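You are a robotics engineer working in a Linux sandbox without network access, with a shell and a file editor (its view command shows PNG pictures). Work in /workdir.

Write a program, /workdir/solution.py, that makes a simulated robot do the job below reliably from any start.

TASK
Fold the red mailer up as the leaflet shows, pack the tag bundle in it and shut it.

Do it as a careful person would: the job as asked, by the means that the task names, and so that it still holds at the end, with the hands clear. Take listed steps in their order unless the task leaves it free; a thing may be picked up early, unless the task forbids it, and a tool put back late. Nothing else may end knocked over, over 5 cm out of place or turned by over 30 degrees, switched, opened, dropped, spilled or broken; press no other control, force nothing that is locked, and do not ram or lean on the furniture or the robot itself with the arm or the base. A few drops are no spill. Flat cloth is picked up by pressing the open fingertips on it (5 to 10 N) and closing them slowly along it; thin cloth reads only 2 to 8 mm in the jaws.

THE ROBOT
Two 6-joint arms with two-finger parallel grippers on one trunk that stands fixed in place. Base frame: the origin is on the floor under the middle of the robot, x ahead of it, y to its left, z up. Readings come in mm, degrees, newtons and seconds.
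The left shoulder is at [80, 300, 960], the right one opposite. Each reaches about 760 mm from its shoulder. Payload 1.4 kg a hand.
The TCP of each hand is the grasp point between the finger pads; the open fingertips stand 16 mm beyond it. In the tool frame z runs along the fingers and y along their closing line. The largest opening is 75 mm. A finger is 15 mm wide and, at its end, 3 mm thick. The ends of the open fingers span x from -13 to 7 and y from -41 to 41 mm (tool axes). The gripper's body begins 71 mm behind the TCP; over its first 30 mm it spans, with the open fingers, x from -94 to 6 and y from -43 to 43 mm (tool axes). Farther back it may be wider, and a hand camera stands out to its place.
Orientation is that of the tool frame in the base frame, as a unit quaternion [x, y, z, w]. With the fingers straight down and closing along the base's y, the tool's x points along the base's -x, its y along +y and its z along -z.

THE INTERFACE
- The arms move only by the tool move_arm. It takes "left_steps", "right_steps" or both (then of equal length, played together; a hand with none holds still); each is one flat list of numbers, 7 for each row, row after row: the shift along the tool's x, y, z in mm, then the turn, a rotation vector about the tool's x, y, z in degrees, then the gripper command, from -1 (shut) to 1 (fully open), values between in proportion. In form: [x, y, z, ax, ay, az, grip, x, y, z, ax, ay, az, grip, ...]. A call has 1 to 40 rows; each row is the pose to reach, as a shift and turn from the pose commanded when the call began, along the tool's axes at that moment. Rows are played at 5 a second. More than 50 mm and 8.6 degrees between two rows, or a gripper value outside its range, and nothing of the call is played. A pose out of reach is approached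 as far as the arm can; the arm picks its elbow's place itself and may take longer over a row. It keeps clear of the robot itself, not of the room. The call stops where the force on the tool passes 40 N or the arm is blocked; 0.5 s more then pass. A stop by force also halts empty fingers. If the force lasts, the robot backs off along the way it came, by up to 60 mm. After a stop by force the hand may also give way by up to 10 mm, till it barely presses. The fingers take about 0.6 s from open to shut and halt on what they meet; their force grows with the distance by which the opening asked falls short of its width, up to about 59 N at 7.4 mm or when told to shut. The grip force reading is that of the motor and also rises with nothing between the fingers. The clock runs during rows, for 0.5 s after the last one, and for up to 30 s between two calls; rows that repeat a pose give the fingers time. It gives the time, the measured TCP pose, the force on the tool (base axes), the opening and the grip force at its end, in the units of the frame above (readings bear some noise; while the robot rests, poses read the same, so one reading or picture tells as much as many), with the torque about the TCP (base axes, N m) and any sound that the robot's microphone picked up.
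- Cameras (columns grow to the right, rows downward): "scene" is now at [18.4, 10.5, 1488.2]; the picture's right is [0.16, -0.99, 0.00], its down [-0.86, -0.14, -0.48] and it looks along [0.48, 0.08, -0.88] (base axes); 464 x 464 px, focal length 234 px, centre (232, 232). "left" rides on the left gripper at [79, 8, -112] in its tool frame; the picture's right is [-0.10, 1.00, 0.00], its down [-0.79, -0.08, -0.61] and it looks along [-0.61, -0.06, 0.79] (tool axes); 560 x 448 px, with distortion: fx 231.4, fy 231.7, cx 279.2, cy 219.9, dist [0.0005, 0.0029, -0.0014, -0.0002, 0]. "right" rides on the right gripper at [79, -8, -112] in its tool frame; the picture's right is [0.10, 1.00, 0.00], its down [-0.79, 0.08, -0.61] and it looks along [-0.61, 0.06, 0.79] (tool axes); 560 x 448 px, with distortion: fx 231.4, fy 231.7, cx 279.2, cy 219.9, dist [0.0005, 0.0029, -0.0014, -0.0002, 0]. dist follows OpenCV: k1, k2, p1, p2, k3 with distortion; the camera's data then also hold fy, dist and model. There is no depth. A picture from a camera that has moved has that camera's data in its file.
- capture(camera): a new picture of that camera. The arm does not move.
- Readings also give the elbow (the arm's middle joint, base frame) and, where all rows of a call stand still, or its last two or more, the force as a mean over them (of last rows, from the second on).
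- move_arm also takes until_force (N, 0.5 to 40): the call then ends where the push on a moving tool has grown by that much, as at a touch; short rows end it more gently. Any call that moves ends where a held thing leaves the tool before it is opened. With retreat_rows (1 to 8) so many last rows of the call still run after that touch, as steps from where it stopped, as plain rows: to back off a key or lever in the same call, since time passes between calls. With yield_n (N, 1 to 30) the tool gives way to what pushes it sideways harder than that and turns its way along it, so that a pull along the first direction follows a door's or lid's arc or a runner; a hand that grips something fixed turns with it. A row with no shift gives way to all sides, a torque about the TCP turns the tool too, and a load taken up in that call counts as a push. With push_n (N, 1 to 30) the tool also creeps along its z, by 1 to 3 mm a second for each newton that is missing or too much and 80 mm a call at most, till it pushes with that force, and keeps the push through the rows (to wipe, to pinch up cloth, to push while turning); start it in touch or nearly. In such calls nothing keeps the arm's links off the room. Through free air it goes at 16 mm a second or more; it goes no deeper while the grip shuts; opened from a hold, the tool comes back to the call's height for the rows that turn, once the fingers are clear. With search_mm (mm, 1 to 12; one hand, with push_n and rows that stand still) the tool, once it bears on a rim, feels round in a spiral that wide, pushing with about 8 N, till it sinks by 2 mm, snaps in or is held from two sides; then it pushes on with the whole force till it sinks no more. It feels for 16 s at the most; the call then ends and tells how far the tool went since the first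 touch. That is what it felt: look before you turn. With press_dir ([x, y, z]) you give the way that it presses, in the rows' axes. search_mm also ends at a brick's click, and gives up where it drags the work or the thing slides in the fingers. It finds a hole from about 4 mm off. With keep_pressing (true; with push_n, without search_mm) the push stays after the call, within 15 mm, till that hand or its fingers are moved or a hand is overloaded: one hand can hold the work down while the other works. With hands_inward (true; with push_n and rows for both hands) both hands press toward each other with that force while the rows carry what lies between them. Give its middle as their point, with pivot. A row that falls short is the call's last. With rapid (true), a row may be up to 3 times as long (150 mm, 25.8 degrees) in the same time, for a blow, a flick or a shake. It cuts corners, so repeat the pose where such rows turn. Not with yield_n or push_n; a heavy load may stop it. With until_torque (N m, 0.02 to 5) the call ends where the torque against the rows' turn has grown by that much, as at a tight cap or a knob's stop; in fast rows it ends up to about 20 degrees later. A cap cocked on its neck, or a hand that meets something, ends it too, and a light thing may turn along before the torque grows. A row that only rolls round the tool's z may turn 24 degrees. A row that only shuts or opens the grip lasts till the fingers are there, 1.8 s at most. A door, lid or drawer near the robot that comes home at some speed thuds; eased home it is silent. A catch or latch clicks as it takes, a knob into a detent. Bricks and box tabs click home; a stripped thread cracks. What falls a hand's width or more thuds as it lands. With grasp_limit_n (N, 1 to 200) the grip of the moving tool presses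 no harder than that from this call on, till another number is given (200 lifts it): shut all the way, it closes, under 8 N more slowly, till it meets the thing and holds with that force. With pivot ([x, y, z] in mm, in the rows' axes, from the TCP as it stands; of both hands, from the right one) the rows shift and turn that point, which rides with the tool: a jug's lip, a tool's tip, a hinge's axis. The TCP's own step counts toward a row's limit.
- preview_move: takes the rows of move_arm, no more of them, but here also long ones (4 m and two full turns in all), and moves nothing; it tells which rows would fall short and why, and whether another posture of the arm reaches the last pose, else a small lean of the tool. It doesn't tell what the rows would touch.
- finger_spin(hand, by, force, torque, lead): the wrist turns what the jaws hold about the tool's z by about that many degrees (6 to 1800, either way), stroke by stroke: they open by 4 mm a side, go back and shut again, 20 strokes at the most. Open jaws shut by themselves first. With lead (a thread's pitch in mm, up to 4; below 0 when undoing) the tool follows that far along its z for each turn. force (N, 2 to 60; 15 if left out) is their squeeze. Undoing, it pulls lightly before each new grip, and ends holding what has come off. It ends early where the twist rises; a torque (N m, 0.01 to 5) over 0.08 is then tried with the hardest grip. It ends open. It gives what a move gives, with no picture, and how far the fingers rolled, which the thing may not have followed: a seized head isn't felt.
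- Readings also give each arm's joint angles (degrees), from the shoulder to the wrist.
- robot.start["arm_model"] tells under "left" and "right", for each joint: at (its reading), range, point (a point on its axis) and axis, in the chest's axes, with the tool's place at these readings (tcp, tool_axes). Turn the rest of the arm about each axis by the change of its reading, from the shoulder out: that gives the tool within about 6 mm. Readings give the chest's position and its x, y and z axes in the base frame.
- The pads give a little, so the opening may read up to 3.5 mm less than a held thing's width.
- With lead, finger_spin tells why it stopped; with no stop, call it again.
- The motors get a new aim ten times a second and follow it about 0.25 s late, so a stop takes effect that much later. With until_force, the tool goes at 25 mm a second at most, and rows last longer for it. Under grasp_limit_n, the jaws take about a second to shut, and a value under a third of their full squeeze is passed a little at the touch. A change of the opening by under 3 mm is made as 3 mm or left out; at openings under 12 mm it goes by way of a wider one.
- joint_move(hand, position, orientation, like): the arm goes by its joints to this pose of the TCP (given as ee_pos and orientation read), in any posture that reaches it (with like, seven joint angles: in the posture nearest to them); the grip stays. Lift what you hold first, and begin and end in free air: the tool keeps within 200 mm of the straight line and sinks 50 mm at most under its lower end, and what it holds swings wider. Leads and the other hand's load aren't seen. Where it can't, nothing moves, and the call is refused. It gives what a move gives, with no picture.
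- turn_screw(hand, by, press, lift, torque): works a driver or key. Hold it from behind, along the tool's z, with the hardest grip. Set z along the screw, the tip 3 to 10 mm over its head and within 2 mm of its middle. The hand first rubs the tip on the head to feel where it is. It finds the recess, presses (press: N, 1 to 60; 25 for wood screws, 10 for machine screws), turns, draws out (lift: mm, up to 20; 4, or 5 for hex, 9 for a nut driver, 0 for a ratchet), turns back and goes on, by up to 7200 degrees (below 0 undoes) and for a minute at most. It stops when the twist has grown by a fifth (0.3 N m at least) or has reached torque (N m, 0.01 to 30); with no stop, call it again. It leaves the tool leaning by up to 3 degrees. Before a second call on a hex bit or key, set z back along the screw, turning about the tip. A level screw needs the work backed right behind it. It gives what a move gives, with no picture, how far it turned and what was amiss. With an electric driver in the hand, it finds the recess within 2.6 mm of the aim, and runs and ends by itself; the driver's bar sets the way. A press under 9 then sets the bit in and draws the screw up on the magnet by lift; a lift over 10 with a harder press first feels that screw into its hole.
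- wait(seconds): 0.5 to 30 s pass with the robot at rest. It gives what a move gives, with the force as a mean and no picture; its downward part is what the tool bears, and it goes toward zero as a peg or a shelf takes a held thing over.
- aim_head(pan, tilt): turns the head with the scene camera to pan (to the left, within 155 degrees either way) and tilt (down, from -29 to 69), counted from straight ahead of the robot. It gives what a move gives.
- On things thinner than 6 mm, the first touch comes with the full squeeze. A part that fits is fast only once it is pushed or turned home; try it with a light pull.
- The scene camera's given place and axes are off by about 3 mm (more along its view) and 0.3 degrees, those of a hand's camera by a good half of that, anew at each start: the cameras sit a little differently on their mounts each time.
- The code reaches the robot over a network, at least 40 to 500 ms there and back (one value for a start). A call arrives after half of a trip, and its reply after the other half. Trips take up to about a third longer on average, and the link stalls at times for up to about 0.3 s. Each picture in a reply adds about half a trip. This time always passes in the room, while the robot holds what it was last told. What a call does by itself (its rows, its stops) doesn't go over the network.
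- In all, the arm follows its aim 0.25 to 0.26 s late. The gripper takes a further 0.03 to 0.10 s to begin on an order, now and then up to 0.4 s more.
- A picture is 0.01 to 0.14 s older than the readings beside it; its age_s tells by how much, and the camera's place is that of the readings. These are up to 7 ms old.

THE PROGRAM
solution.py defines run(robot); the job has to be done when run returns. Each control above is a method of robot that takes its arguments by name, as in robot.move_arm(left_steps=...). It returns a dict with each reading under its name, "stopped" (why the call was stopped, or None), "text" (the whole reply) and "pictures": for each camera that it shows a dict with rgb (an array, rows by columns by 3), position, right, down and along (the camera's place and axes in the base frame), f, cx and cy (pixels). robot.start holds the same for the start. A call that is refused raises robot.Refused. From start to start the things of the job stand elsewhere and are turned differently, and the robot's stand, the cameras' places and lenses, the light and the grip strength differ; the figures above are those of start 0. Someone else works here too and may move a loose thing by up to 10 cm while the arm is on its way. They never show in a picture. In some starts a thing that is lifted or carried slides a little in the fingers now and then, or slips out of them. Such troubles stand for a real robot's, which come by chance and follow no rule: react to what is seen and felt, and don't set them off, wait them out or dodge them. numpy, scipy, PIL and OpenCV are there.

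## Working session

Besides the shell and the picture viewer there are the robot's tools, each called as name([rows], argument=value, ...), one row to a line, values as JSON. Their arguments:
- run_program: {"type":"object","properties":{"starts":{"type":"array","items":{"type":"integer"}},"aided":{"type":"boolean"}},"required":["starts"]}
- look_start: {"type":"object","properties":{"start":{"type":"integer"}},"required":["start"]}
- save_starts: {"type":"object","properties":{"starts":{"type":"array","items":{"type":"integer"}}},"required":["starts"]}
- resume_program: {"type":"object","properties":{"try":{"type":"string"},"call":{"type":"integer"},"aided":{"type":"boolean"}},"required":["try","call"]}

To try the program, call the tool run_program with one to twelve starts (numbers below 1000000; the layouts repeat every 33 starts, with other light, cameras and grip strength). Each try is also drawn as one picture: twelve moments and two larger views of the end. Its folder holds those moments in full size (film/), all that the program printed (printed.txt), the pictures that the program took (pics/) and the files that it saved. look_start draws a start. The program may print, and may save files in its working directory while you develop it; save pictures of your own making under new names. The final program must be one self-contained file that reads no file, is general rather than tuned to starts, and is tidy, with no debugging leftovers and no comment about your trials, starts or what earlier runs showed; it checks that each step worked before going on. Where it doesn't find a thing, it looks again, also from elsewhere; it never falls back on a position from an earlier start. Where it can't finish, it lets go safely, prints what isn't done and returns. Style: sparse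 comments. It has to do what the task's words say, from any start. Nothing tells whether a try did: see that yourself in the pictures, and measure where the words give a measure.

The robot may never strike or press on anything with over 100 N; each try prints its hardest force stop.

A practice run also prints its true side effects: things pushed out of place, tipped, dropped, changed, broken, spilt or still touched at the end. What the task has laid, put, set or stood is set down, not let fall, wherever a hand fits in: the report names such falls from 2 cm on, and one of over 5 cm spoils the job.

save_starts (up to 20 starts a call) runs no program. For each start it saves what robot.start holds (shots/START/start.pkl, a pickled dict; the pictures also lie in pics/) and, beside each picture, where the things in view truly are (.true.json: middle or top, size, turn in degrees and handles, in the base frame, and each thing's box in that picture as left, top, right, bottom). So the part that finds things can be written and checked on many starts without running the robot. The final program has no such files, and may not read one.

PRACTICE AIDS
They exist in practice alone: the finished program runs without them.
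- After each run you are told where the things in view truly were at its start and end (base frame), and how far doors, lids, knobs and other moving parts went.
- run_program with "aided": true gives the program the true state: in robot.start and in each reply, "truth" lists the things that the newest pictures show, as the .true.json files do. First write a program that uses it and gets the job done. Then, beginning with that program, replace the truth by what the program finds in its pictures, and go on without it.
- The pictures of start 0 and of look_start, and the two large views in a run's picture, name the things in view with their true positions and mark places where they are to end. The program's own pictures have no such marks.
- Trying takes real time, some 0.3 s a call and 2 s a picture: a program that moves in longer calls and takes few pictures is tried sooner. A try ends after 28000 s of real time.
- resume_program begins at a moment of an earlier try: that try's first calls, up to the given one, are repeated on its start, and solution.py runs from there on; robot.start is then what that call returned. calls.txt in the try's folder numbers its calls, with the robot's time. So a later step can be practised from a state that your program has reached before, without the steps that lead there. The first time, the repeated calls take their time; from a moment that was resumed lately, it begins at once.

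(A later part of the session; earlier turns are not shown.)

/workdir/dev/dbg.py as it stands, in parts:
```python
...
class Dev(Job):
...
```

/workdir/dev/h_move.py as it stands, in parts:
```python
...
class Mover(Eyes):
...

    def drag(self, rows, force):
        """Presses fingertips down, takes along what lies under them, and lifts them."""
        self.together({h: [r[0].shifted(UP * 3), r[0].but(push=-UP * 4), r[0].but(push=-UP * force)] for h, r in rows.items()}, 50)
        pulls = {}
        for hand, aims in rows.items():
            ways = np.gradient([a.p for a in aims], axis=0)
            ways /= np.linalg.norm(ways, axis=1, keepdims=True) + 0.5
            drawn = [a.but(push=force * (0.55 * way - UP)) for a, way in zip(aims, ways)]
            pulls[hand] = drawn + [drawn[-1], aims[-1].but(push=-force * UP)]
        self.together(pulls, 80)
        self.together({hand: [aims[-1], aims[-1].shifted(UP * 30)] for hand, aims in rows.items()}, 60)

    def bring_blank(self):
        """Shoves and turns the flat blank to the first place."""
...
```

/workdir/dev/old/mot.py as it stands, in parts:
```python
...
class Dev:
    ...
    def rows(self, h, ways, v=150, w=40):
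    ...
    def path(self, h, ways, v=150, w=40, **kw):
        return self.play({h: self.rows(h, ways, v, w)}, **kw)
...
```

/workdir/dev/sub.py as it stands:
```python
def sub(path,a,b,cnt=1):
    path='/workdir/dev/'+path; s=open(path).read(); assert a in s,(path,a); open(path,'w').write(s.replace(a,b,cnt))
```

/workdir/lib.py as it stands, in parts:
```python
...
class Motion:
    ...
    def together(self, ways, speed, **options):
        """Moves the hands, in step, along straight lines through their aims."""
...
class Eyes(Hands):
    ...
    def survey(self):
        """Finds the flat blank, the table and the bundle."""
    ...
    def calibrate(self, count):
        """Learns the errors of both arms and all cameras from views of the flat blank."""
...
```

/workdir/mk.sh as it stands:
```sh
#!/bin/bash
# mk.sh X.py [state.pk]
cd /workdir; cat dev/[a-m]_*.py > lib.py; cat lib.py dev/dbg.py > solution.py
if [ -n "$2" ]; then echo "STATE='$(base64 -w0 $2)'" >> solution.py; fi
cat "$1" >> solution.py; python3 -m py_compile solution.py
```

run_program(starts=[28,21], aided=true)

```text
start 28: the program ran to its end; ended at 195 s after 118 calls; force stops 0; side effects: none; picture: runs/101_start28/film.png
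truly, at the start (base frame, mm): red mailer middle [471.0, 118.0, 741.0], turned -132.0 degrees; tag bundle middle [630.0, -123.0, 751.0], turned -115.0 degrees; red mailer inside top [474.0, 116.0, 742.0], turned -132.0 degrees; red mailer front wall middle [419.0, 165.0, 741.0], turned to 0.0 degrees (shut 90.0, open 0.0); red mailer right front ear middle [355.0, 91.0, 741.0], turned to -0.0 degrees (shut 90.0, open 0.0); red mailer left front ear middle [486.0, 237.0, 741.0], turned to -0.0 degrees (shut 90.0, open 0.0); red mailer right inner wall middle [367.0, 3.0, 741.0], turned to 0.0 degrees (shut 90.0, open 0.0); red mailer right outer wall middle [401.0, 41.0, 741.0], turned to -0.0 degrees (shut 90.0, open 0.0); red mailer right wall top middle [383.0, 22.0, 741.0], turned to -0.0 degrees (shut 90.0, open 0.0); red mailer left outer wall middle [540.0, 196.0, 741.0], turned to -0.0 degrees (shut 90.0, open 0.0); red mailer right back ear middle [456.0, 0.0, 741.0], turned to 0.0 degrees (shut 90.0, open 0.0); red mailer left wall top middle [558.0, 215.0, 741.0], turned to -0.0 degrees (shut 90.0, open 0.0); red mailer back wall middle [522.0, 72.0, 741.0], turned to -0.0 degrees (shut 90.0, open 0.0); red mailer left inner wall middle [575.0, 234.0, 741.0], turned to 0.0 degrees (shut 90.0, open 0.0); red mailer right lid wing middle [514.0, -41.0, 741.0], turned to 0.0 degrees (shut 90.0, open 0.0); red mailer left back ear middle [586.0, 146.0, 741.0], turned to 0.0 degrees (shut 90.0, open 0.0)
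truly, at the end (base frame, mm): red mailer middle [488.0, 119.0, 741.0], turned -162.0 degrees; tag bundle middle [630.0, -123.0, 751.0], turned -115.0 degrees; red mailer inside top [489.0, 115.0, 742.0], turned -162.0 degrees; red mailer right outer wall middle [388.0, 87.0, 741.0], turned to -0.0 degrees (shut 90.0, open 0.0); red mailer right wall top middle [364.0, 79.0, 741.0], turned to 0.3 degrees (shut 90.0, open 0.0); red mailer right inner wall middle [340.0, 71.0, 741.0], turned to -0.0 degrees (shut 90.0, open 0.0); red mailer right back ear middle [415.0, 24.0, 741.0], turned to 0.1 degrees (shut 90.0, open 0.0); red mailer right front ear middle [374.0, 153.0, 741.0], turned to 0.0 degrees (shut 90.0, open 0.0); red mailer back wall middle [509.0, 52.0, 741.0], turned to -0.0 degrees (shut 90.0, open 0.0); red mailer front wall middle [467.0, 185.0, 741.0], turned to 0.1 degrees (shut 90.0, open 0.0); red mailer right lid wing middle [445.0, -41.0, 741.0], turned to 0.1 degrees (shut 90.0, open 0.0); red mailer lid middle [530.0, -13.0, 741.0], turned to 0.0 degrees (shut 90.0, open 0.0); red mailer left outer wall middle [587.0, 151.0, 741.0], turned to -0.0 degrees (shut 90.0, open 0.0); red mailer left back ear middle [602.0, 84.0, 741.0], turned to 0.2 degrees (shut 90.0, open 0.0); red mailer left front ear middle [560.0, 213.0, 741.0], turned to 0.1 degrees (shut 90.0, open 0.0); red mailer tuck flap middle [550.0, -75.0, 741.0], turned to 0.0 degrees (shut 90.0, open 0.0)
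truly, parts that move: red mailer front wall turns from 90 (shut) to 0 (open) degrees: 0 at the start, 0 to 0.1 on the way, 0.1 at the end; red mailer right front ear turns from 90 (shut) to 0 (open) degrees: -0 at the start, -0 to -0 on the way, 0 at the end; red mailer left front ear turns from 90 (shut) to 0 (open) degrees: -0 at the start, -0 to 0.1 on the way, 0.1 at the end; red mailer right inner wall turns from 90 (shut) to 0 (open) degrees: 0 at the start, 0 to 0 on the way, -0 at the end; red mailer right outer wall turns from 90 (shut) to 0 (open) degrees: -0 at the start, -0 to -0 on the way, -0 at the end; red mailer right wall top turns from 90 (shut) to 0 (open) degrees: -0 at the start, -0 to 0.3 on the way, 0.3 at the end; red mailer left outer wall turns from 90 (shut) to 0 (open) degrees: -0 at the start, -0 to 0.1 on the way, -0 at the end; red mailer right back ear turns from 90 (shut) to 0 (open) degrees: 0 at the start, 0 to 0.1 on the way, 0.1 at the end

start 21: the program ran to its end; ended at 226 s after 131 calls; force stops 0; side effects: none; picture: runs/101_start21/film.png
truly, at the start (base frame, mm): red mailer middle [466.0, 245.0, 741.0], turned -125.0 degrees; tag bundle middle [604.0, -105.0, 751.0], turned -56.0 degrees; red mailer inside top [469.0, 243.0, 742.0], turned -125.0 degrees; red mailer front wall middle [409.0, 284.0, 741.0], turned to 0.0 degrees (shut 90.0, open 0.0); red mailer right front ear middle [354.0, 203.0, 741.0], turned to -0.0 degrees (shut 90.0, open 0.0); red mailer left front ear middle [465.0, 364.0, 741.0], turned to -0.0 degrees (shut 90.0, open 0.0); red mailer right outer wall middle [406.0, 159.0, 741.0], turned to -0.0 degrees (shut 90.0, open 0.0); red mailer right wall top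 middle [392.0, 138.0, 741.0], turned to -0.0 degrees (shut 90.0, open 0.0); red mailer left outer wall middle [525.0, 331.0, 741.0], turned to -0.0 degrees (shut 90.0, open 0.0); red mailer right inner wall middle [377.0, 117.0, 741.0], turned to 0.0 degrees (shut 90.0, open 0.0); red mailer left wall top middle [539.0, 352.0, 741.0], turned to -0.0 degrees (shut 90.0, open 0.0); red mailer back wall middle [523.0, 205.0, 741.0], turned to -0.0 degrees (shut 90.0, open 0.0); red mailer left inner wall middle [554.0, 373.0, 741.0], turned to 0.0 degrees (shut 90.0, open 0.0); red mailer right back ear middle [466.0, 126.0, 741.0], turned to 0.0 degrees (shut 90.0, open 0.0); red mailer left back ear middle [577.0, 287.0, 741.0], turned to 0.0 degrees (shut 90.0, open 0.0); red mailer lid middle [579.0, 167.0, 741.0], turned to -0.0 degrees (shut 90.0, open 0.0)
truly, at the end (base frame, mm): red mailer middle [464.0, 223.0, 741.0], turned -115.0 degrees; tag bundle middle [604.0, -105.0, 751.0], turned -56.0 degrees; red mailer inside top [467.0, 221.0, 742.0], turned -115.0 degrees; red mailer left front ear middle [444.0, 340.0, 741.0], turned to 0.1 degrees (shut 90.0, open 0.0); red mailer front wall middle [401.0, 252.0, 741.0], turned to 0.1 degrees (shut 90.0, open 0.0); red mailer left wall top middle [520.0, 341.0, 741.0], turned to 0.3 degrees (shut 90.0, open 0.0); red mailer left inner wall middle [530.0, 363.0, 741.0], turned to -0.0 degrees (shut 90.0, open 0.0); red mailer left outer wall middle [509.0, 317.0, 741.0], turned to -0.0 degrees (shut 90.0, open 0.0); red mailer right front ear middle [361.0, 163.0, 741.0], turned to 0.0 degrees (shut 90.0, open 0.0); red mailer left back ear middle [567.0, 282.0, 741.0], turned to 0.1 degrees (shut 90.0,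 open 0.0)
truly, parts that move: red mailer front wall turns from 90 (shut) to 0 (open) degrees: 0 at the start, 0 to 0.1 on the way, 0.1 at the end; red mailer right front ear turns from 90 (shut) to 0 (open) degrees: -0 at the start, -0 to -0 on the way, 0 at the end; red mailer left front ear turns from 90 (shut) to 0 (open) degrees: -0 at the start, -0 to 0.1 on the way, 0.1 at the end; red mailer right outer wall turns from 90 (shut) to 0 (open) degrees: -0 at the start, -0 to -0 on the way, -0 at the end; red mailer right wall top turns from 90 (shut) to 0 (open) degrees: -0 at the start, -0 to 0.3 on the way, 0.3 at the end; red mailer left outer wall turns from 90 (shut) to 0 (open) degrees: -0 at the start, -0 to -0 on the way, -0 at the end; red mailer right inner wall turns from 90 (shut) to 0 (open) degrees: 0 at the start, 0 to 0 on the way, -0 at the end; red mailer left wall top turns from 90 (shut) to 0 (open) degrees: -0 at the start, -0 to 0.3 on the way, 0.3 at the end
```

```bash
cd /workdir && for d in runs/101_*; do echo $d; grep -v ' one \|sights\|stock\|bundle' $d/out.txt | sed 's/\(\.[0-9]\)[0-9]*/\1/g' | cut -c1-150; done
```

```text
runs/101_start21
 4 calibrate s [ 466.  252. -125.] e[-0.2 -0.1  0. ] 0.9/316 
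   left (-104, 0) N 14 v 80 tilt 17.6 tip 57.3 card 57.2 F 4.0 -20.0 read 6.7 -17.6
   left (-104, 0) N 14 v 80 tilt 17.6 tip 73.7 card 50.9 F 3.7 -8.1 read 7.1 -6.4
   left (-104, 0) N 6 v 80 tilt 15.8 tip 42.9 card 46.0 F 2.5 -7.3 read 5.7 -11.5
   left (-104, 0) N 6 v 80 tilt 15.8 tip 49.6 card 51.2 F 5.5 -10.9 read 7.9 -8.8
   left (-104, 0) N 14 v 200 tilt 17.2 tip 44.8 card 50.8 F 7.8 -12.3 read 7.3 -18.0
   left (-104, 0) N 14 v 200 tilt 17.2 tip 76.3 card 52.4 F 2.9 -7.3 read 7.3 -5.5
   left (0, 0) N 14 v 80 tilt 12.0 tip 42.2 card 39.4 F 8.2 -13.6 read 8.1 -17.0
   left (0, 0) N 14 v 80 tilt 12.0 tip 51.5 card 51.2 F 10.1 -17.3 read 7.8 -11.2
   left (0, 0) N 6 v 80 tilt 12.0 tip 24.1 card 27.5 F 8.0 -0.1 read 7.0 -10.5
   left (0, 0) N 6 v 80 tilt 12.0 tip 39.5 card 38.6 F 6.5 -11.4 read 7.7 -9.6
   left (0, 0) N 14 v 200 tilt 12.0 tip 46.4 card 43.9 F 6.6 -15.1 read 6.7 -14.8
   left (0, 0) N 14 v 200 tilt 12.0 tip 61.2 card 56.9 F 8.2 -14.2 read 7.6 -10.5
   right (104, 0) N 14 v 80 tilt 44.0 tip 55.8 card 56.1 F 6.2 -11.4 read 5.3 -13.0
   right (104, 0) N 14 v 80 tilt 44.0 tip 65.3 card 48.9 F 2.9 -11.6 read 6.1 -9.2
   right (104, 0) N 6 v 80 tilt 44.0 tip 49.1 card 48.8 F 2.3 -7.3 read 5.0 -4.4
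   right (104, 0) N 6 v 80 tilt 44.0 tip 57.5 card 54.1 F 2.2 -5.4 read 5.4 -3.7
   right (104, 0) N 14 v 200 tilt 44.0 tip 57.0 card 55.9 F 6.5 -12.2 read 5.3 -11.9
   right (104, 0) N 14 v 200 tilt 44.0 tip 65.3 card 52.7 F 3.1 -11.3 read 6.9 -10.3
== end call 131 t=226 cpu=7
runs/101_start28
 4 calibrate s [ 472.  118. -132.] e[-0.3  0.3  0. ] 0.9/313 
   left (-104, 0) N 14 v 80 tilt 25.4 tip 46.8 card 52.8 F 9.3 -13.8 read 7.1 -15.7
   left (-104, 0) N 14 v 80 tilt 25.4 tip 70.0 card 49.7 F 1.1 -6.7 read 6.9 -4.2
   left (-104, 0) N 6 v 80 tilt 24.5 tip 44.3 card 47.5 F 4.1 -8.1 read 4.5 -7.5
   left (-104, 0) N 6 v 80 tilt 24.5 tip 60.6 card 53.0 F 0.5 -4.3 read 5.7 -4.6
   left (-104, 0) N 14 v 200 tilt 25.9 tip 51.1 card 55.0 F 8.9 -16.9 read 7.0 -16.1
   left (-104, 0) N 14 v 200 tilt 25.9 tip 72.3 card 46.1 F 0.8 -4.6 read 6.3 -4.0
   left (0, 0) N 14 v 80 tilt 12.0 tip 39.4 card 35.2 F 10.6 -13.3 read 5.5 -17.4
   left (0, 0) N 14 v 80 tilt 12.0 tip 53.4 card 47.6 F 7.1 -16.4 read 9.0 -14.0
   left (0, 0) N 6 v 80 tilt 12.0 tip 33.8 card 31.1 F 6.6 -7.0 read 6.0 -8.5
   left (0, 0) N 6 v 80 tilt 12.0 tip 50.8 card 42.6 F 3.8 -9.4 read 0.0 -7.9
   left (0, 0) N 14 v 200 tilt 12.0 tip 34.3 card 33.7 F 11.2 -12.1 read 8.1 -14.9
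   left (0, 0) N 14 v 200 tilt 12.0 tip 53.0 card 48.0 F 6.8 -17.0 read 9.8 -8.3
   right (104, 0) N 14 v 80 tilt 30.6 tip 53.4 card 55.1 F 6.6 -12.6 read 5.4 -15.6
   right (104, 0) N 14 v 80 tilt 30.6 tip 68.4 card 50.9 F 2.0 -7.4 read 5.4 -8.6
   right (104, 0) N 6 v 80 tilt 29.1 tip 50.1 card 49.1 F 2.8 -7.5 read 5.6 -3.8
Traceback (most recent call last):
  File "solution.py", line 2102, in run
    main(M,S)
    ~~~~^^^^^
  File "solution.py", line 2121, in main
    one(M,hand,spot,(-50,0),force,speed,t); one(M,hand,spot,(50,0),force,speed,t)
                                            ~~~^^^^^^^^^^^^^^^^^^^^^^^^^^^^^^^^^^
  File "solution.py", line 2114, in one
    M.go(hand,rows[-1].but(push=-UP*force),rows[-1].shifted(UP*30),speed=60); M.box=b.at_place(b.place+(*move,0)); c=M.see(place=(25,25,15))
                                                                                                                     ~~~~~^^^^^^^^^^^^^^^^^^
  File "solution.py", line 928, in see
    raise Trouble("the mailer doesn't show as expected")
<run_path>.Trouble: the mailer doesn't show as expected

== end call 118 t=194 cpu=7
```

```bash
cd /workdir && python3 - <<'EOF'
import sys; sys.path.insert(0,'dev')
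from sub import sub
sub('h_move.py','''    def drag(self, rows, force):''','''    def drag(self, rows, force, speed=80):''')
sub('h_move.py','''        self.together(pulls, 80)''','''        self.together(pulls, speed)''')
EOF
sed -n 64,68p runs/100_start28/calls.txt; cat > dev/x3.py <<'EOF'
USE_TRUTH=False; ONCE=True; SAVE=False
_d=Dev.drag
def drag(M,rows,force):
    n=len(rows['left']); idx=np.unique(np.linspace(0,n-1,int(n/3.5)+2).round().astype(int))
    _d(M,{h:[r[i] for i in idx] for h,r in rows.items()},force,240)
    M.k=getattr(M,'k',0)+1
    if M.k>5: raise RuntimeError('stop')
Dev.drag=drag
def main(M,S):
    M.survey(); M.calibrate(3); M.bring_blank()
EOF
./mk.sh dev/x3.py
```

```text
64 119.5 s capture
65 119.9 s capture
66 126.2 s move_arm
67 128.2 s move_arm
68 132.6 s move_arm
```

resume_program(try="100_start28", call=65, aided=true)

```text
start 28: the program ran to its end; ended at 249 s after 83 calls; force stops 0; side effects: none; picture: runs/102_start28/film.png
truly, at the start (base frame, mm): red mailer middle [471.0, 118.0, 741.0], turned -132.0 degrees; tag bundle middle [630.0, -123.0, 751.0], turned -115.0 degrees; red mailer inside top [474.0, 116.0, 742.0], turned -132.0 degrees; red mailer front wall middle [419.0, 165.0, 741.0], turned to 0.0 degrees (shut 90.0, open 0.0); red mailer right front ear middle [355.0, 91.0, 741.0], turned to -0.0 degrees (shut 90.0, open 0.0); red mailer left front ear middle [486.0, 237.0, 741.0], turned to -0.0 degrees (shut 90.0, open 0.0); red mailer right inner wall middle [367.0, 3.0, 741.0], turned to 0.0 degrees (shut 90.0, open 0.0); red mailer right outer wall middle [401.0, 41.0, 741.0], turned to -0.0 degrees (shut 90.0, open 0.0); red mailer right wall top middle [383.0, 22.0,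 741.0], turned to -0.0 degrees (shut 90.0, open 0.0); red mailer left outer wall middle [540.0, 196.0, 741.0], turned to -0.0 degrees (shut 90.0, open 0.0); red mailer right back ear middle [456.0, 0.0, 741.0], turned to 0.0 degrees (shut 90.0, open 0.0); red mailer left wall top middle [558.0, 215.0, 741.0], turned to -0.0 degrees (shut 90.0, open 0.0); red mailer back wall middle [522.0, 72.0, 741.0], turned to -0.0 degrees (shut 90.0, open 0.0); red mailer left inner wall middle [575.0, 234.0, 741.0], turned to 0.0 degrees (shut 90.0, open 0.0); red mailer right lid wing middle [514.0, -41.0, 741.0], turned to 0.0 degrees (shut 90.0, open 0.0); red mailer left back ear middle [586.0, 146.0, 741.0], turned to 0.0 degrees (shut 90.0, open 0.0)
truly, at the end (base frame, mm): red mailer middle [384.0, 110.0, 741.0], turned -1.0 degrees; tag bundle middle [630.0, -123.0, 751.0], turned -115.0 degrees; red mailer inside top [384.0, 114.0, 742.0], turned -1.0 degrees; red mailer right outer wall middle [489.0, 108.0, 741.0], turned to -0.0 degrees (shut 90.0, open 0.0); red mailer lid middle [387.0, 248.0, 741.0], turned to 0.0 degrees (shut 90.0, open 0.0); red mailer right wall top middle [514.0, 107.0, 741.0], turned to 0.3 degrees (shut 90.0, open 0.0); red mailer right inner wall middle [540.0, 107.0, 741.0], turned to 0.2 degrees (shut 90.0, open 0.0); red mailer right front ear middle [480.0, 40.0, 741.0], turned to 0.1 degrees (shut 90.0, open 0.0); red mailer back wall middle [386.0, 180.0, 741.0], turned to -0.0 degrees (shut 90.0, open 0.0); red mailer tuck flap middle [389.0, 313.0, 741.0], turned to 0.3 degrees (shut 90.0, open 0.0); red mailer right back ear middle [483.0, 176.0, 741.0], turned to 0.2 degrees (shut 90.0, open 0.0); red mailer left lid wing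 middle [298.0, 252.0, 741.0], turned to 0.1 degrees (shut 90.0, open 0.0); red mailer right lid wing middle [477.0, 247.0, 741.0], turned to 0.2 degrees (shut 90.0, open 0.0); red mailer left back ear middle [288.0, 180.0, 741.0], turned to 0.2 degrees (shut 90.0, open 0.0); red mailer front wall middle [383.0, 41.0, 741.0], turned to 0.1 degrees (shut 90.0, open 0.0); red mailer left outer wall middle [280.0, 113.0, 741.0], turned to -0.3 degrees (shut 90.0, open 0.0)
truly, parts that move: red mailer front wall turns from 90 (shut) to 0 (open) degrees: 0 at the start, 0 to 0.1 on the way, 0.1 at the end; red mailer right front ear turns from 90 (shut) to 0 (open) degrees: -0 at the start, -0 to 0.1 on the way, 0.1 at the end; red mailer left front ear turns from 90 (shut) to 0 (open) degrees: -0 at the start, -0 to -0 on the way, 0 at the end; red mailer right inner wall turns from 90 (shut) to 0 (open) degrees: 0 at the start, 0 to 0.2 on the way, 0.2 at the end; red mailer right outer wall turns from 90 (shut) to 0 (open) degrees: -0 at the start, -0 to 0.1 on the way, -0 at the end; red mailer right wall top turns from 90 (shut) to 0 (open) degrees: -0 at the start, -0.2 to 0.3 on the way, 0.3 at the end; red mailer left outer wall turns from 90 (shut) to 0 (open) degrees: -0 at the start, -0.3 to -0 on the way, -0.3 at the end; red mailer right back ear turns from 90 (shut) to 0 (open) degrees: 0 at the start, 0 to 0.2 on the way, 0.2 at the end
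```

```bash
cd /workdir && ./o | cut -c1-160
```

```text
runs/102_start28
 3 stock [ 372.9  123.9 -100.7] [ 2.8 -0.9 -0.2] table 322 -272 408 [698. -52.]
   3 bundle [ 634. -126. -114.] 0.8 [ 1.2 -2.1  1.2] ([630.0, -123.0, 751.0], 0)
 4 calibrate s [ 373.  124. -101.] e[0.1 0.1 0. ] 0.69/222 
   sights  l0.97/237/14 l0.87/183/6 l0.93/242/10 r0.97/186/3 r0.90/171/3 r0.92/203/1 s0.69/221/6 cost 17.4 n 76 shift [6.5 2.9 0.2]
 20 stock [ 379.5  126.9 -100.4] [9.4 2.2 0. ] table 322 -272 408 [698. -52.]
   20 bundle [ 634. -126. -114.] 0.8 [-5.4 -5.2  1. ] ([630.0, -123.0, 751.0], 0)
 25 bring_blank slr [ 380.  126. -101.] e[-0.1 -0.4 -0.2] 0.78/412 
 31 bring_blank slr [336. 181. -79.] e[-0.5 -0.3  0.1] 0.86/458 
 36 bring_blank slr [336. 180. -79.] e[-0.8 -0.6  0. ] 0.84/498 
 42 bring_blank slr [320. 182. -61.] e[-0.5 -0.1  0.1] 0.83/436 
 47 bring_blank slr [320. 181. -61.] e[-0.6 -0.8 -0. ] 0.85/487 
 53 bring_blank slr [313. 165. -44.] e[-0.8 -0.   0. ] 0.78/396 
 58 bring_blank slr [314. 165. -44.] e[-0.5 -0.1  0.1] 0.77/385 
 64 bring_blank slr [329. 132. -21.] e[-1.3  0.3  0. ] 0.78/389 
 69 bring_blank slr [329. 132. -21.] e[-0.8  0.6  0.1] 0.75/393 
 75 bring_blank slr [362. 109.  -1.] e[-0.6  0.6  0.1] 0.74/333 
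 80 bring_blank slr [362. 108.  -1.] e[-0.7  0.4  0. ] 0.74/336 

== end call 83 t=249 cpu=7
```

```bash
cd /workdir && wc -l dev/[a-m]_*.py && cat mk.sh && ls runs | tail -20
```

```text
  128 dev/a_kin.py
  134 dev/b_model.py
  262 dev/c_view.py
  160 dev/d_arm.py
   73 dev/e_room.py
  115 dev/f_hands.py
  180 dev/g_eyes.py
  279 dev/h_move.py
  575 dev/k_job.py
   89 dev/m_run.py
 1995 total
#!/bin/bash
# mk.sh X.py [state.pk]
cd /workdir; cat dev/[a-m]_*.py > lib.py; cat lib.py dev/dbg.py > solution.py
if [ -n "$2" ]; then echo "STATE='$(base64 -w0 $2)'" >> solution.py; fi
cat "$1" >> solution.py; python3 -m py_compile solution.py
095_start10
096_start10
097_start10
098_start13
099_start13
100_start15
100_start16
100_start19
100_start21
100_start23
100_start24
100_start25
100_start26
100_start27
100_start28
100_start29
100_start30
101_start21
101_start28
102_start28
```

```bash
cd /workdir && cat dev/h_move.py
```

```text
# ---------------------------------------------------------------- moving the blank and the bundle about

SPOTS = [vec(u, v, CARD) for u, v in ((-104, 0), (104, 0), (0, 138), (0, 0), (0, -66), (-155, 0), (155, 0), (0, 203))]
BLANK = card_points(Mailer((0, 0, 0)))[::2] - TABLE * UP
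GRIP_STYLES = [(tilt, turn, flip) for tilt in (0, 10, 20, 30, 40) for turn in (0, 180) for flip in (1, -1)]


def blank_points(place):
    return BLANK @ spin([0, 0, place[2]]).T + vec(*place[:2], TABLE)


def places_between(*stops, step=12):
    path = [stops[0]]
    for a, b in zip(stops, stops[1:]):
        count = int((np.linalg.norm((b - a)[:2]) + 2.4 * abs(b[2] - a[2])) / step) + 1
        path += [a + (b - a) * (i + 1) / count for i in range(count)]
    return path


def outward(hand, p):
    """The bearing and distance of a point from a shoulder."""
    x, y = (p - shoulder(hand))[:2]
    return np.degrees(np.arctan2(y, x)), np.hypot(x, y)


def leaning(hand, p, tilt):
    """The shut fingers on a point, the hand leaning toward its shoulder."""
    out = outward(hand, p)[0]
    R = frame(pointing(out - 15 * SIGN[hand], tilt), -pointing(out, 90))
    return Aim(p, R, tip=lowest_tip(R))


def bundle_grip(bundle, style, lift=0.0, width=OPEN):
    tilt, turn, flip = style
    R = bundle.R @ spin([0, 0, turn]) @ frame(vec(-sin(tilt), 0, -cos(tilt)), vec(flip, 0, 0))
    return Aim(bundle.origin + UP * (7 + lift) + R[:, 2] * (8, 8, 0), R, width, tip=lowest_tip(R) * (1, 0, 1))


class Mover(Eyes):
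    @property
    def first_place(self):
        """Where the left hand reaches the tip of the flat lid."""
        return vec(max(380, self.table.front + 52), 110, 0)

    @property
    def edge_place(self):
        """Where the front wall sticks out over the table's edge."""
        return vec(self.table.front + 79, 100, -80) if self.table.front < 345 else vec(self.table.front + 73, 100, -90)

    @property
    def bench_place(self):
        return vec(max(410, self.table.front + 54), max(75, self.table.right + 220), -90)

    def blank_room(self, place, bundle):
        points = blank_points(place)
        return min(self.table.leaflet_gap(points), points[:, 0].min() - 130, self.table.margin(Mailer(place).at(0, 45)) - 25,
                   99 if bundle is None else bundle.gap(points))

    def route(self, bundle):
        """Places along which the flat blank gets to the first place, and whether they have room enough."""
        start, goal = self.box.place, self.first_place
        turn = -wrap(start[2])
        goals = [vec(*goal[:2], start[2] + t) for t in (turn, turn - 360 * np.sign(turn))[:1 + (abs(turn) > 120)]]
        needed = min(self.blank_room(start, bundle) - 3, self.blank_room(goal, bundle) - 3, 18)

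        def options():
            yield from ((start, end) for end in goals)
            for dx, dy in ((0, 0), (0, 40), (-30, 40), (0, 80), (30, 40), (-30, 90), (30, 90), (0, 130), (-40, 140), (-30, 0), (0, -40)):
                for end in goals:
                    x, y = goal[:2] + (dx, dy)
                    yield from ((start, vec(x, y, start[2]), end), (start, vec(x, y, end[2]), end),
                                (start, vec(x, y, start[2]), vec(x, y, end[2]), end))

        def room(stops):
            return min(self.blank_room(place, bundle) for place in places_between(*stops, step=25))
        stops = choose(options(), room, needed, -np.inf)
        return stops, room(stops) >= needed

    def shove_plan(self, path):
        """Fingertips of both hands on the flat blank along a path of its places, or None."""
        checked = [Mailer(path[i]) for i in np.linspace(0, len(path) - 1, 5).astype(int)]
        things = None if self.bundle is None else self.bundle.points()
        best = 2, None
        for spots in ((a, b) for a in SPOTS for b in SPOTS if np.linalg.norm(a - b) > 145):
            points = [[blank.at(*spot) for spot in spots] for blank in checked]
            far = [max(outward(hand, p[k])[1] for p in points) for k, hand in enumerate(HANDS)]
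            if max(far) > 640 or min(min(a[1] - b[1] - 10, *map(self.table.margin, (a, b))) for a, b in points) < 12:
                continue
            tilts = [np.clip((d - 440) / 3.6, 12, 44) for d in far]
            aims = [[leaning(hand, p[k], tilts[k]) for k, hand in enumerate(HANDS)] for p in points]
            best = max(best, (min(min(self.room('left', [a], b, things), self.room('right', [b], a, things)) for a, b in aims),
                              (spots, tilts)), key=lambda x: x[0])
            if best[0] > 12:
                break
        if best[1]:
            return {hand: [leaning(hand, Mailer(place).at(*spot), tilt) for place in path]
                    for hand, spot, tilt in zip(HANDS, *best[1])}

    def drag(self, rows, force, speed=80):
        """Presses fingertips down, takes along what lies under them, and lifts them."""
        self.together({h: [r[0].shifted(UP * 3), r[0].but(push=-UP * 4), r[0].but(push=-UP * force)] for h, r in rows.items()}, 50)
        pulls = {}
        for hand, aims in rows.items():
            ways = np.gradient([a.p for a in aims], axis=0)
            ways /= np.linalg.norm(ways, axis=1, keepdims=True) + 0.5
            drawn = [a.but(push=force * (0.55 * way - UP)) for a, way in zip(aims, ways)]
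            pulls[hand] = drawn + [drawn[-1], aims[-1].but(push=-force * UP)]
        self.together(pulls, speed)
        self.together({hand: [aims[-1], aims[-1].shifted(UP * 30)] for hand, aims in rows.items()}, 60)

    def bring_blank(self):
        """Shoves and turns the flat blank to the first place."""
        for _ in range(16):
            blank = self.box
            miss = self.first_place - blank.place
            if np.abs(miss[:2]).max() < 15 and abs(wrap(miss[2])) < 7:
                return self.park()
            *stops, end = self.route(self.bundle)[0]
            past = end - stops[-1]
            path = places_between(*stops, end + np.clip(past / 2, (-4, -4, -8), (4, 4, 8)))
            plans = (self.shove_plan(path[:count]) for count in dict.fromkeys(min(n, len(path)) for n in (16, 12, 9, 6, 3)))
            rows = next(filter(None, plans), None) or self.pull_plan()
            for hand in HANDS:
                if hand not in rows or self.room(OTHER[hand], [rows.get(OTHER[hand], rows[hand])[0]], alone=False) < 10:
                    self.park(hand)
            for hand, aims in rows.items():
                self.travel(hand, aims[0].shifted(UP * 30))
            if apart(self.see(), blank) < 8:
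                self.drag(rows, 14)
                self.box = blank.at_place(path[len(next(iter(rows.values()))) - 1] if len(rows) == 2 else (*self.first_place[:2], blank.place[2]))
                self.see(place=(15, 15, 12))
        raise Trouble("the flat mailer doesn't go to its place")

    def pull_plan(self):
        """One fingertip draws the blank to where both hands reach it."""
        start, end = self.box.at(0, 25, CARD), self.box.at_place((*self.first_place[:2], self.box.place[2])).at(0, 25, CARD)
        hand = min(HANDS, key=lambda h: outward(h, start)[1])
        tilt = np.clip((outward(hand, start)[1] - 440) / 3.6, 12, 44)
        return {hand: [leaning(hand, start + (end - start) * t, tilt) for t in np.linspace(0, 1, int(np.linalg.norm(end - start) / 12) + 2)]}

    def bundle_room(self, bundle):
        """How far a bundle stays from where the mailer is going to be worked on."""
        blanks = [blank_points(place) for place in places_between(self.first_place, self.edge_place, step=50)]
        side = np.mgrid[-75:76:15, -245:1:15, 0:1].reshape(3, -1).T + vec(*self.bench_place[:2], TABLE)
        return bundle.gap(np.vstack(blanks + [side, blank_points(self.bench_place)]))

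    def clear_bundle(self):
        """Puts the bundle aside if it lies in the way of the folding."""
        for _ in range(3):
            bundle = self.bundle or self.find_bundle()
            if (bundle.gap(card_points(self.box)) > 3 and self.bundle_room(bundle) > 8 and self.route(bundle)[1]
                    and outward('right', bundle.origin)[1] < 625):
                return self.park()
            table, card = self.table, card_points(self.box)

            def merit(place):
                gaps = (self.bundle_room(place), place.gap(card), table.leaflet_gap(place.points()) - 15, table.margin(place.origin) - 15,
                        place.origin[1] - table.right - 30 * abs(sin(place.place[2])))
                return min(*gaps, 30) + min(gaps) / 10 - max(outward('right', place.origin)[1] - 520, 0) / 6 - apart(place, bundle) / 100
            places = [Bundle((x, y, turn)) for x in np.arange(table.front + 60, table.front + 400, 25)
                      for y in table.right + vec(42, 65, 90) for turn in (0, 25, 55, 90)]
            places = sorted(places, key=merit, reverse=True)[:14]
            places = [place for place in places[:8] if self.route(place)[1]] + places
            if not any(self.carry_bundle(place) for place in places):
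                self.drag_bundle(places[0].origin)
            self.park()
            self.see()
            self.find_bundle()

    def in_box(self, bundle):
        u, v, _ = self.box.local(bundle.origin)
        return self.box.angles['outer', 1] > 80 and abs(u) < SIDE and abs(v) < WALL

    def way_over_table(self, goal):
        """Places and heights that take the bundle, low over the table, to its goal or to the side of the box."""
        start, stops = self.bundle.place, [goal.place]
        if self.in_box(self.bundle):
            return [(self.bundle, 6)]
        if self.in_box(goal):
            u, v, _ = self.box.local(self.bundle.origin)
            stops = [vec(*self.box.at(u, v)[:2], bundle.place[2])
                     for u, v, bundle in ((max(u, 195), v, self.bundle), (195, -8, goal), (168, -8, goal))]
        places = [Bundle(place) for place in places_between(start, *stops, step=35)]
        walls = card_points(self.box)
        walls = walls[np.abs(walls[:, 2] - TABLE - 25) < 18]
        low = 12 if not len(walls) or min(place.gap(walls) for place in places[1:]) > 6 else 56
        return [(place, low) for place in places]

    def way_down(self, start, goal):
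        """Places and heights that take the bundle on to its goal, only just over the box's wall."""
        if not self.in_box(goal):
            return [(goal, 6), (goal, 0)]
        stops = [] if self.in_box(start) else [(155, -10, 58), (90, -8, 58), (25, -5, 57), (0, -2, 54)]
        return [(Bundle(goal.place + (*self.box.way(u, v)[:2], 0)), up) for u, v, up in stops + [(0, 0, 7), (0, 0, CARD)]]

    def carry_plan(self, goal):
        """A style of grip and the goal, turned either way round, that the right arm reaches all the way; or None."""
        card = card_points(self.box, ['bottom'])
        card = card[card[:, 2] > TABLE + 4]

        def room(plan):
            style, end = plan
            ends = [bundle_grip(self.bundle, style, 60), bundle_grip(end, style, 56)]
            if self.room('right', ends) < 4:
                return self.gaps.min()
            stops = [(self.bundle, 0)] + self.way_over_table(end) + self.way_down(self.bundle, end)
            way = [bundle_grip(place, style, up, 58) for place, up in stops]
            # over the box, the hand may nudge the open lid
            spare = [-4 if not self.in_box(place) else 3 if up > 30 else 13 for place, up in stops]
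            return min(self.room('right', ends + way), *(hand_gap(aim, card).min(initial=99) + x for aim, x in zip(way, spare)))
        goals = [Bundle(goal.like(self.bundle).place + (0, 0, turn)) for turn in (0, 180, -180)]
        goals = [end for end in goals if abs(end.place[2] - self.bundle.place[2]) < 140]
        plan = choose(((style, end) for style in GRIP_STYLES for end in goals), room, 8, -np.inf)
        return plan if room(plan) >= 4 else None

    def carry_bundle(self, goal):
        """Takes the bundle to a place on the table or in the box; False if the arm can't."""
        hand = 'right'
        for _ in range(4):
            plan = self.carry_plan(goal)
            if plan is None:
                return False
            style, goal = plan
            self.travel(hand, bundle_grip(self.bundle, style, 60))
            expected, self.bundle = self.bundle, search_bundle(self.look(hand), self.bundle.origin) or self.find_bundle()
            self.bundled()  #D
            self.bundle = self.bundle.like(expected)
            if apart(self.bundle, expected) < 9 and not self.parked(hand):
                break
        else:
            raise Trouble("the tag bundle doesn't lie still")
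        start, box, way = self.bundle, self.box, self.way_over_table(goal)
        grasp = bundle_grip(start, style, CARD, 66) if self.in_box(start) else bundle_grip(start, style)
        self.go(hand, grasp.shifted(UP * 45), grasp, speed=80)
        self.go(hand, *[grasp.but(width=SHUT)] * 6, grasp_limit_n=20)
        self.check_hold()
        self.bundle = None
        self.go(hand, *[bundle_grip(place, style, up, SHUT) for place, up in way])
        if self.in_box(goal):
            goal = Bundle(goal.place + self.see().place - box.place)
        *way, over, put = (bundle_grip(place, style, up, SHUT) for place, up in way[-1:] + self.way_down(start, goal))
        self.check_hold()
        self.go(hand, *way)
        self.check_hold()
        self.go(hand, over, put.but(push=-UP * 3), speed=50)
        self.go(hand, *[put.but(width=61)] * 3, put.shifted(UP * 20, width=61), put.shifted(UP * 55, width=61), speed=80)
        self.bundle = goal
        return True

    def check_hold(self):
        if not 48 < self.arms['right'].width < 60:
            raise Trouble("the tag bundle isn't in the fingers")

    def drag_bundle(self, goal):
        """Draws the bundle over the table with a fingertip on its top."""
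        hand = 'right'
        for _ in range(4):
            bundle = self.bundle
            along = np.clip((shoulder(hand) - bundle.origin) @ bundle.R[:, 0] / 10, -25, 25) * bundle.R[:, 0]
            start, end = (p + along + UP * Bundle.SIZE[2] for p in (bundle.origin, goal))

            def fingertip(p, roll, azimuth):
                out, far = outward(hand, p)
                tilt = np.clip((max(far, outward(hand, start)[1] - 60) - 430) / 4, 20, 64)
                R = frame(pointing(out + azimuth, tilt), -pointing(out + azimuth, 90)) @ spin([0, 0, roll])
                return Aim(p, R, tip=lowest_tip(R))
            path = np.linspace(start, end, int(np.linalg.norm(end - start) / 12) + 2)
            ways = ([fingertip(p, roll, azimuth) for p in path] for azimuth in (0, 20, 35) for roll in (0, 90, -90, 45, -45))
            rows = choose(ways, lambda aims: self.room(hand, aims[::3], card=card_points(self.box)))
            self.travel(hand, rows[0].shifted(UP * 35))
            self.bundle = search_bundle(self.look(hand), bundle.origin) or search_bundle(self.look('scene')) or bundle
            self.bundled()  #D
            if np.linalg.norm(self.bundle.origin - bundle.origin) < 10:
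                self.drag({hand: rows}, 7)
                self.bundle = Bundle((*goal[:2], bundle.place[2]))
                return
        raise Trouble("the tag bundle doesn't lie still")
```

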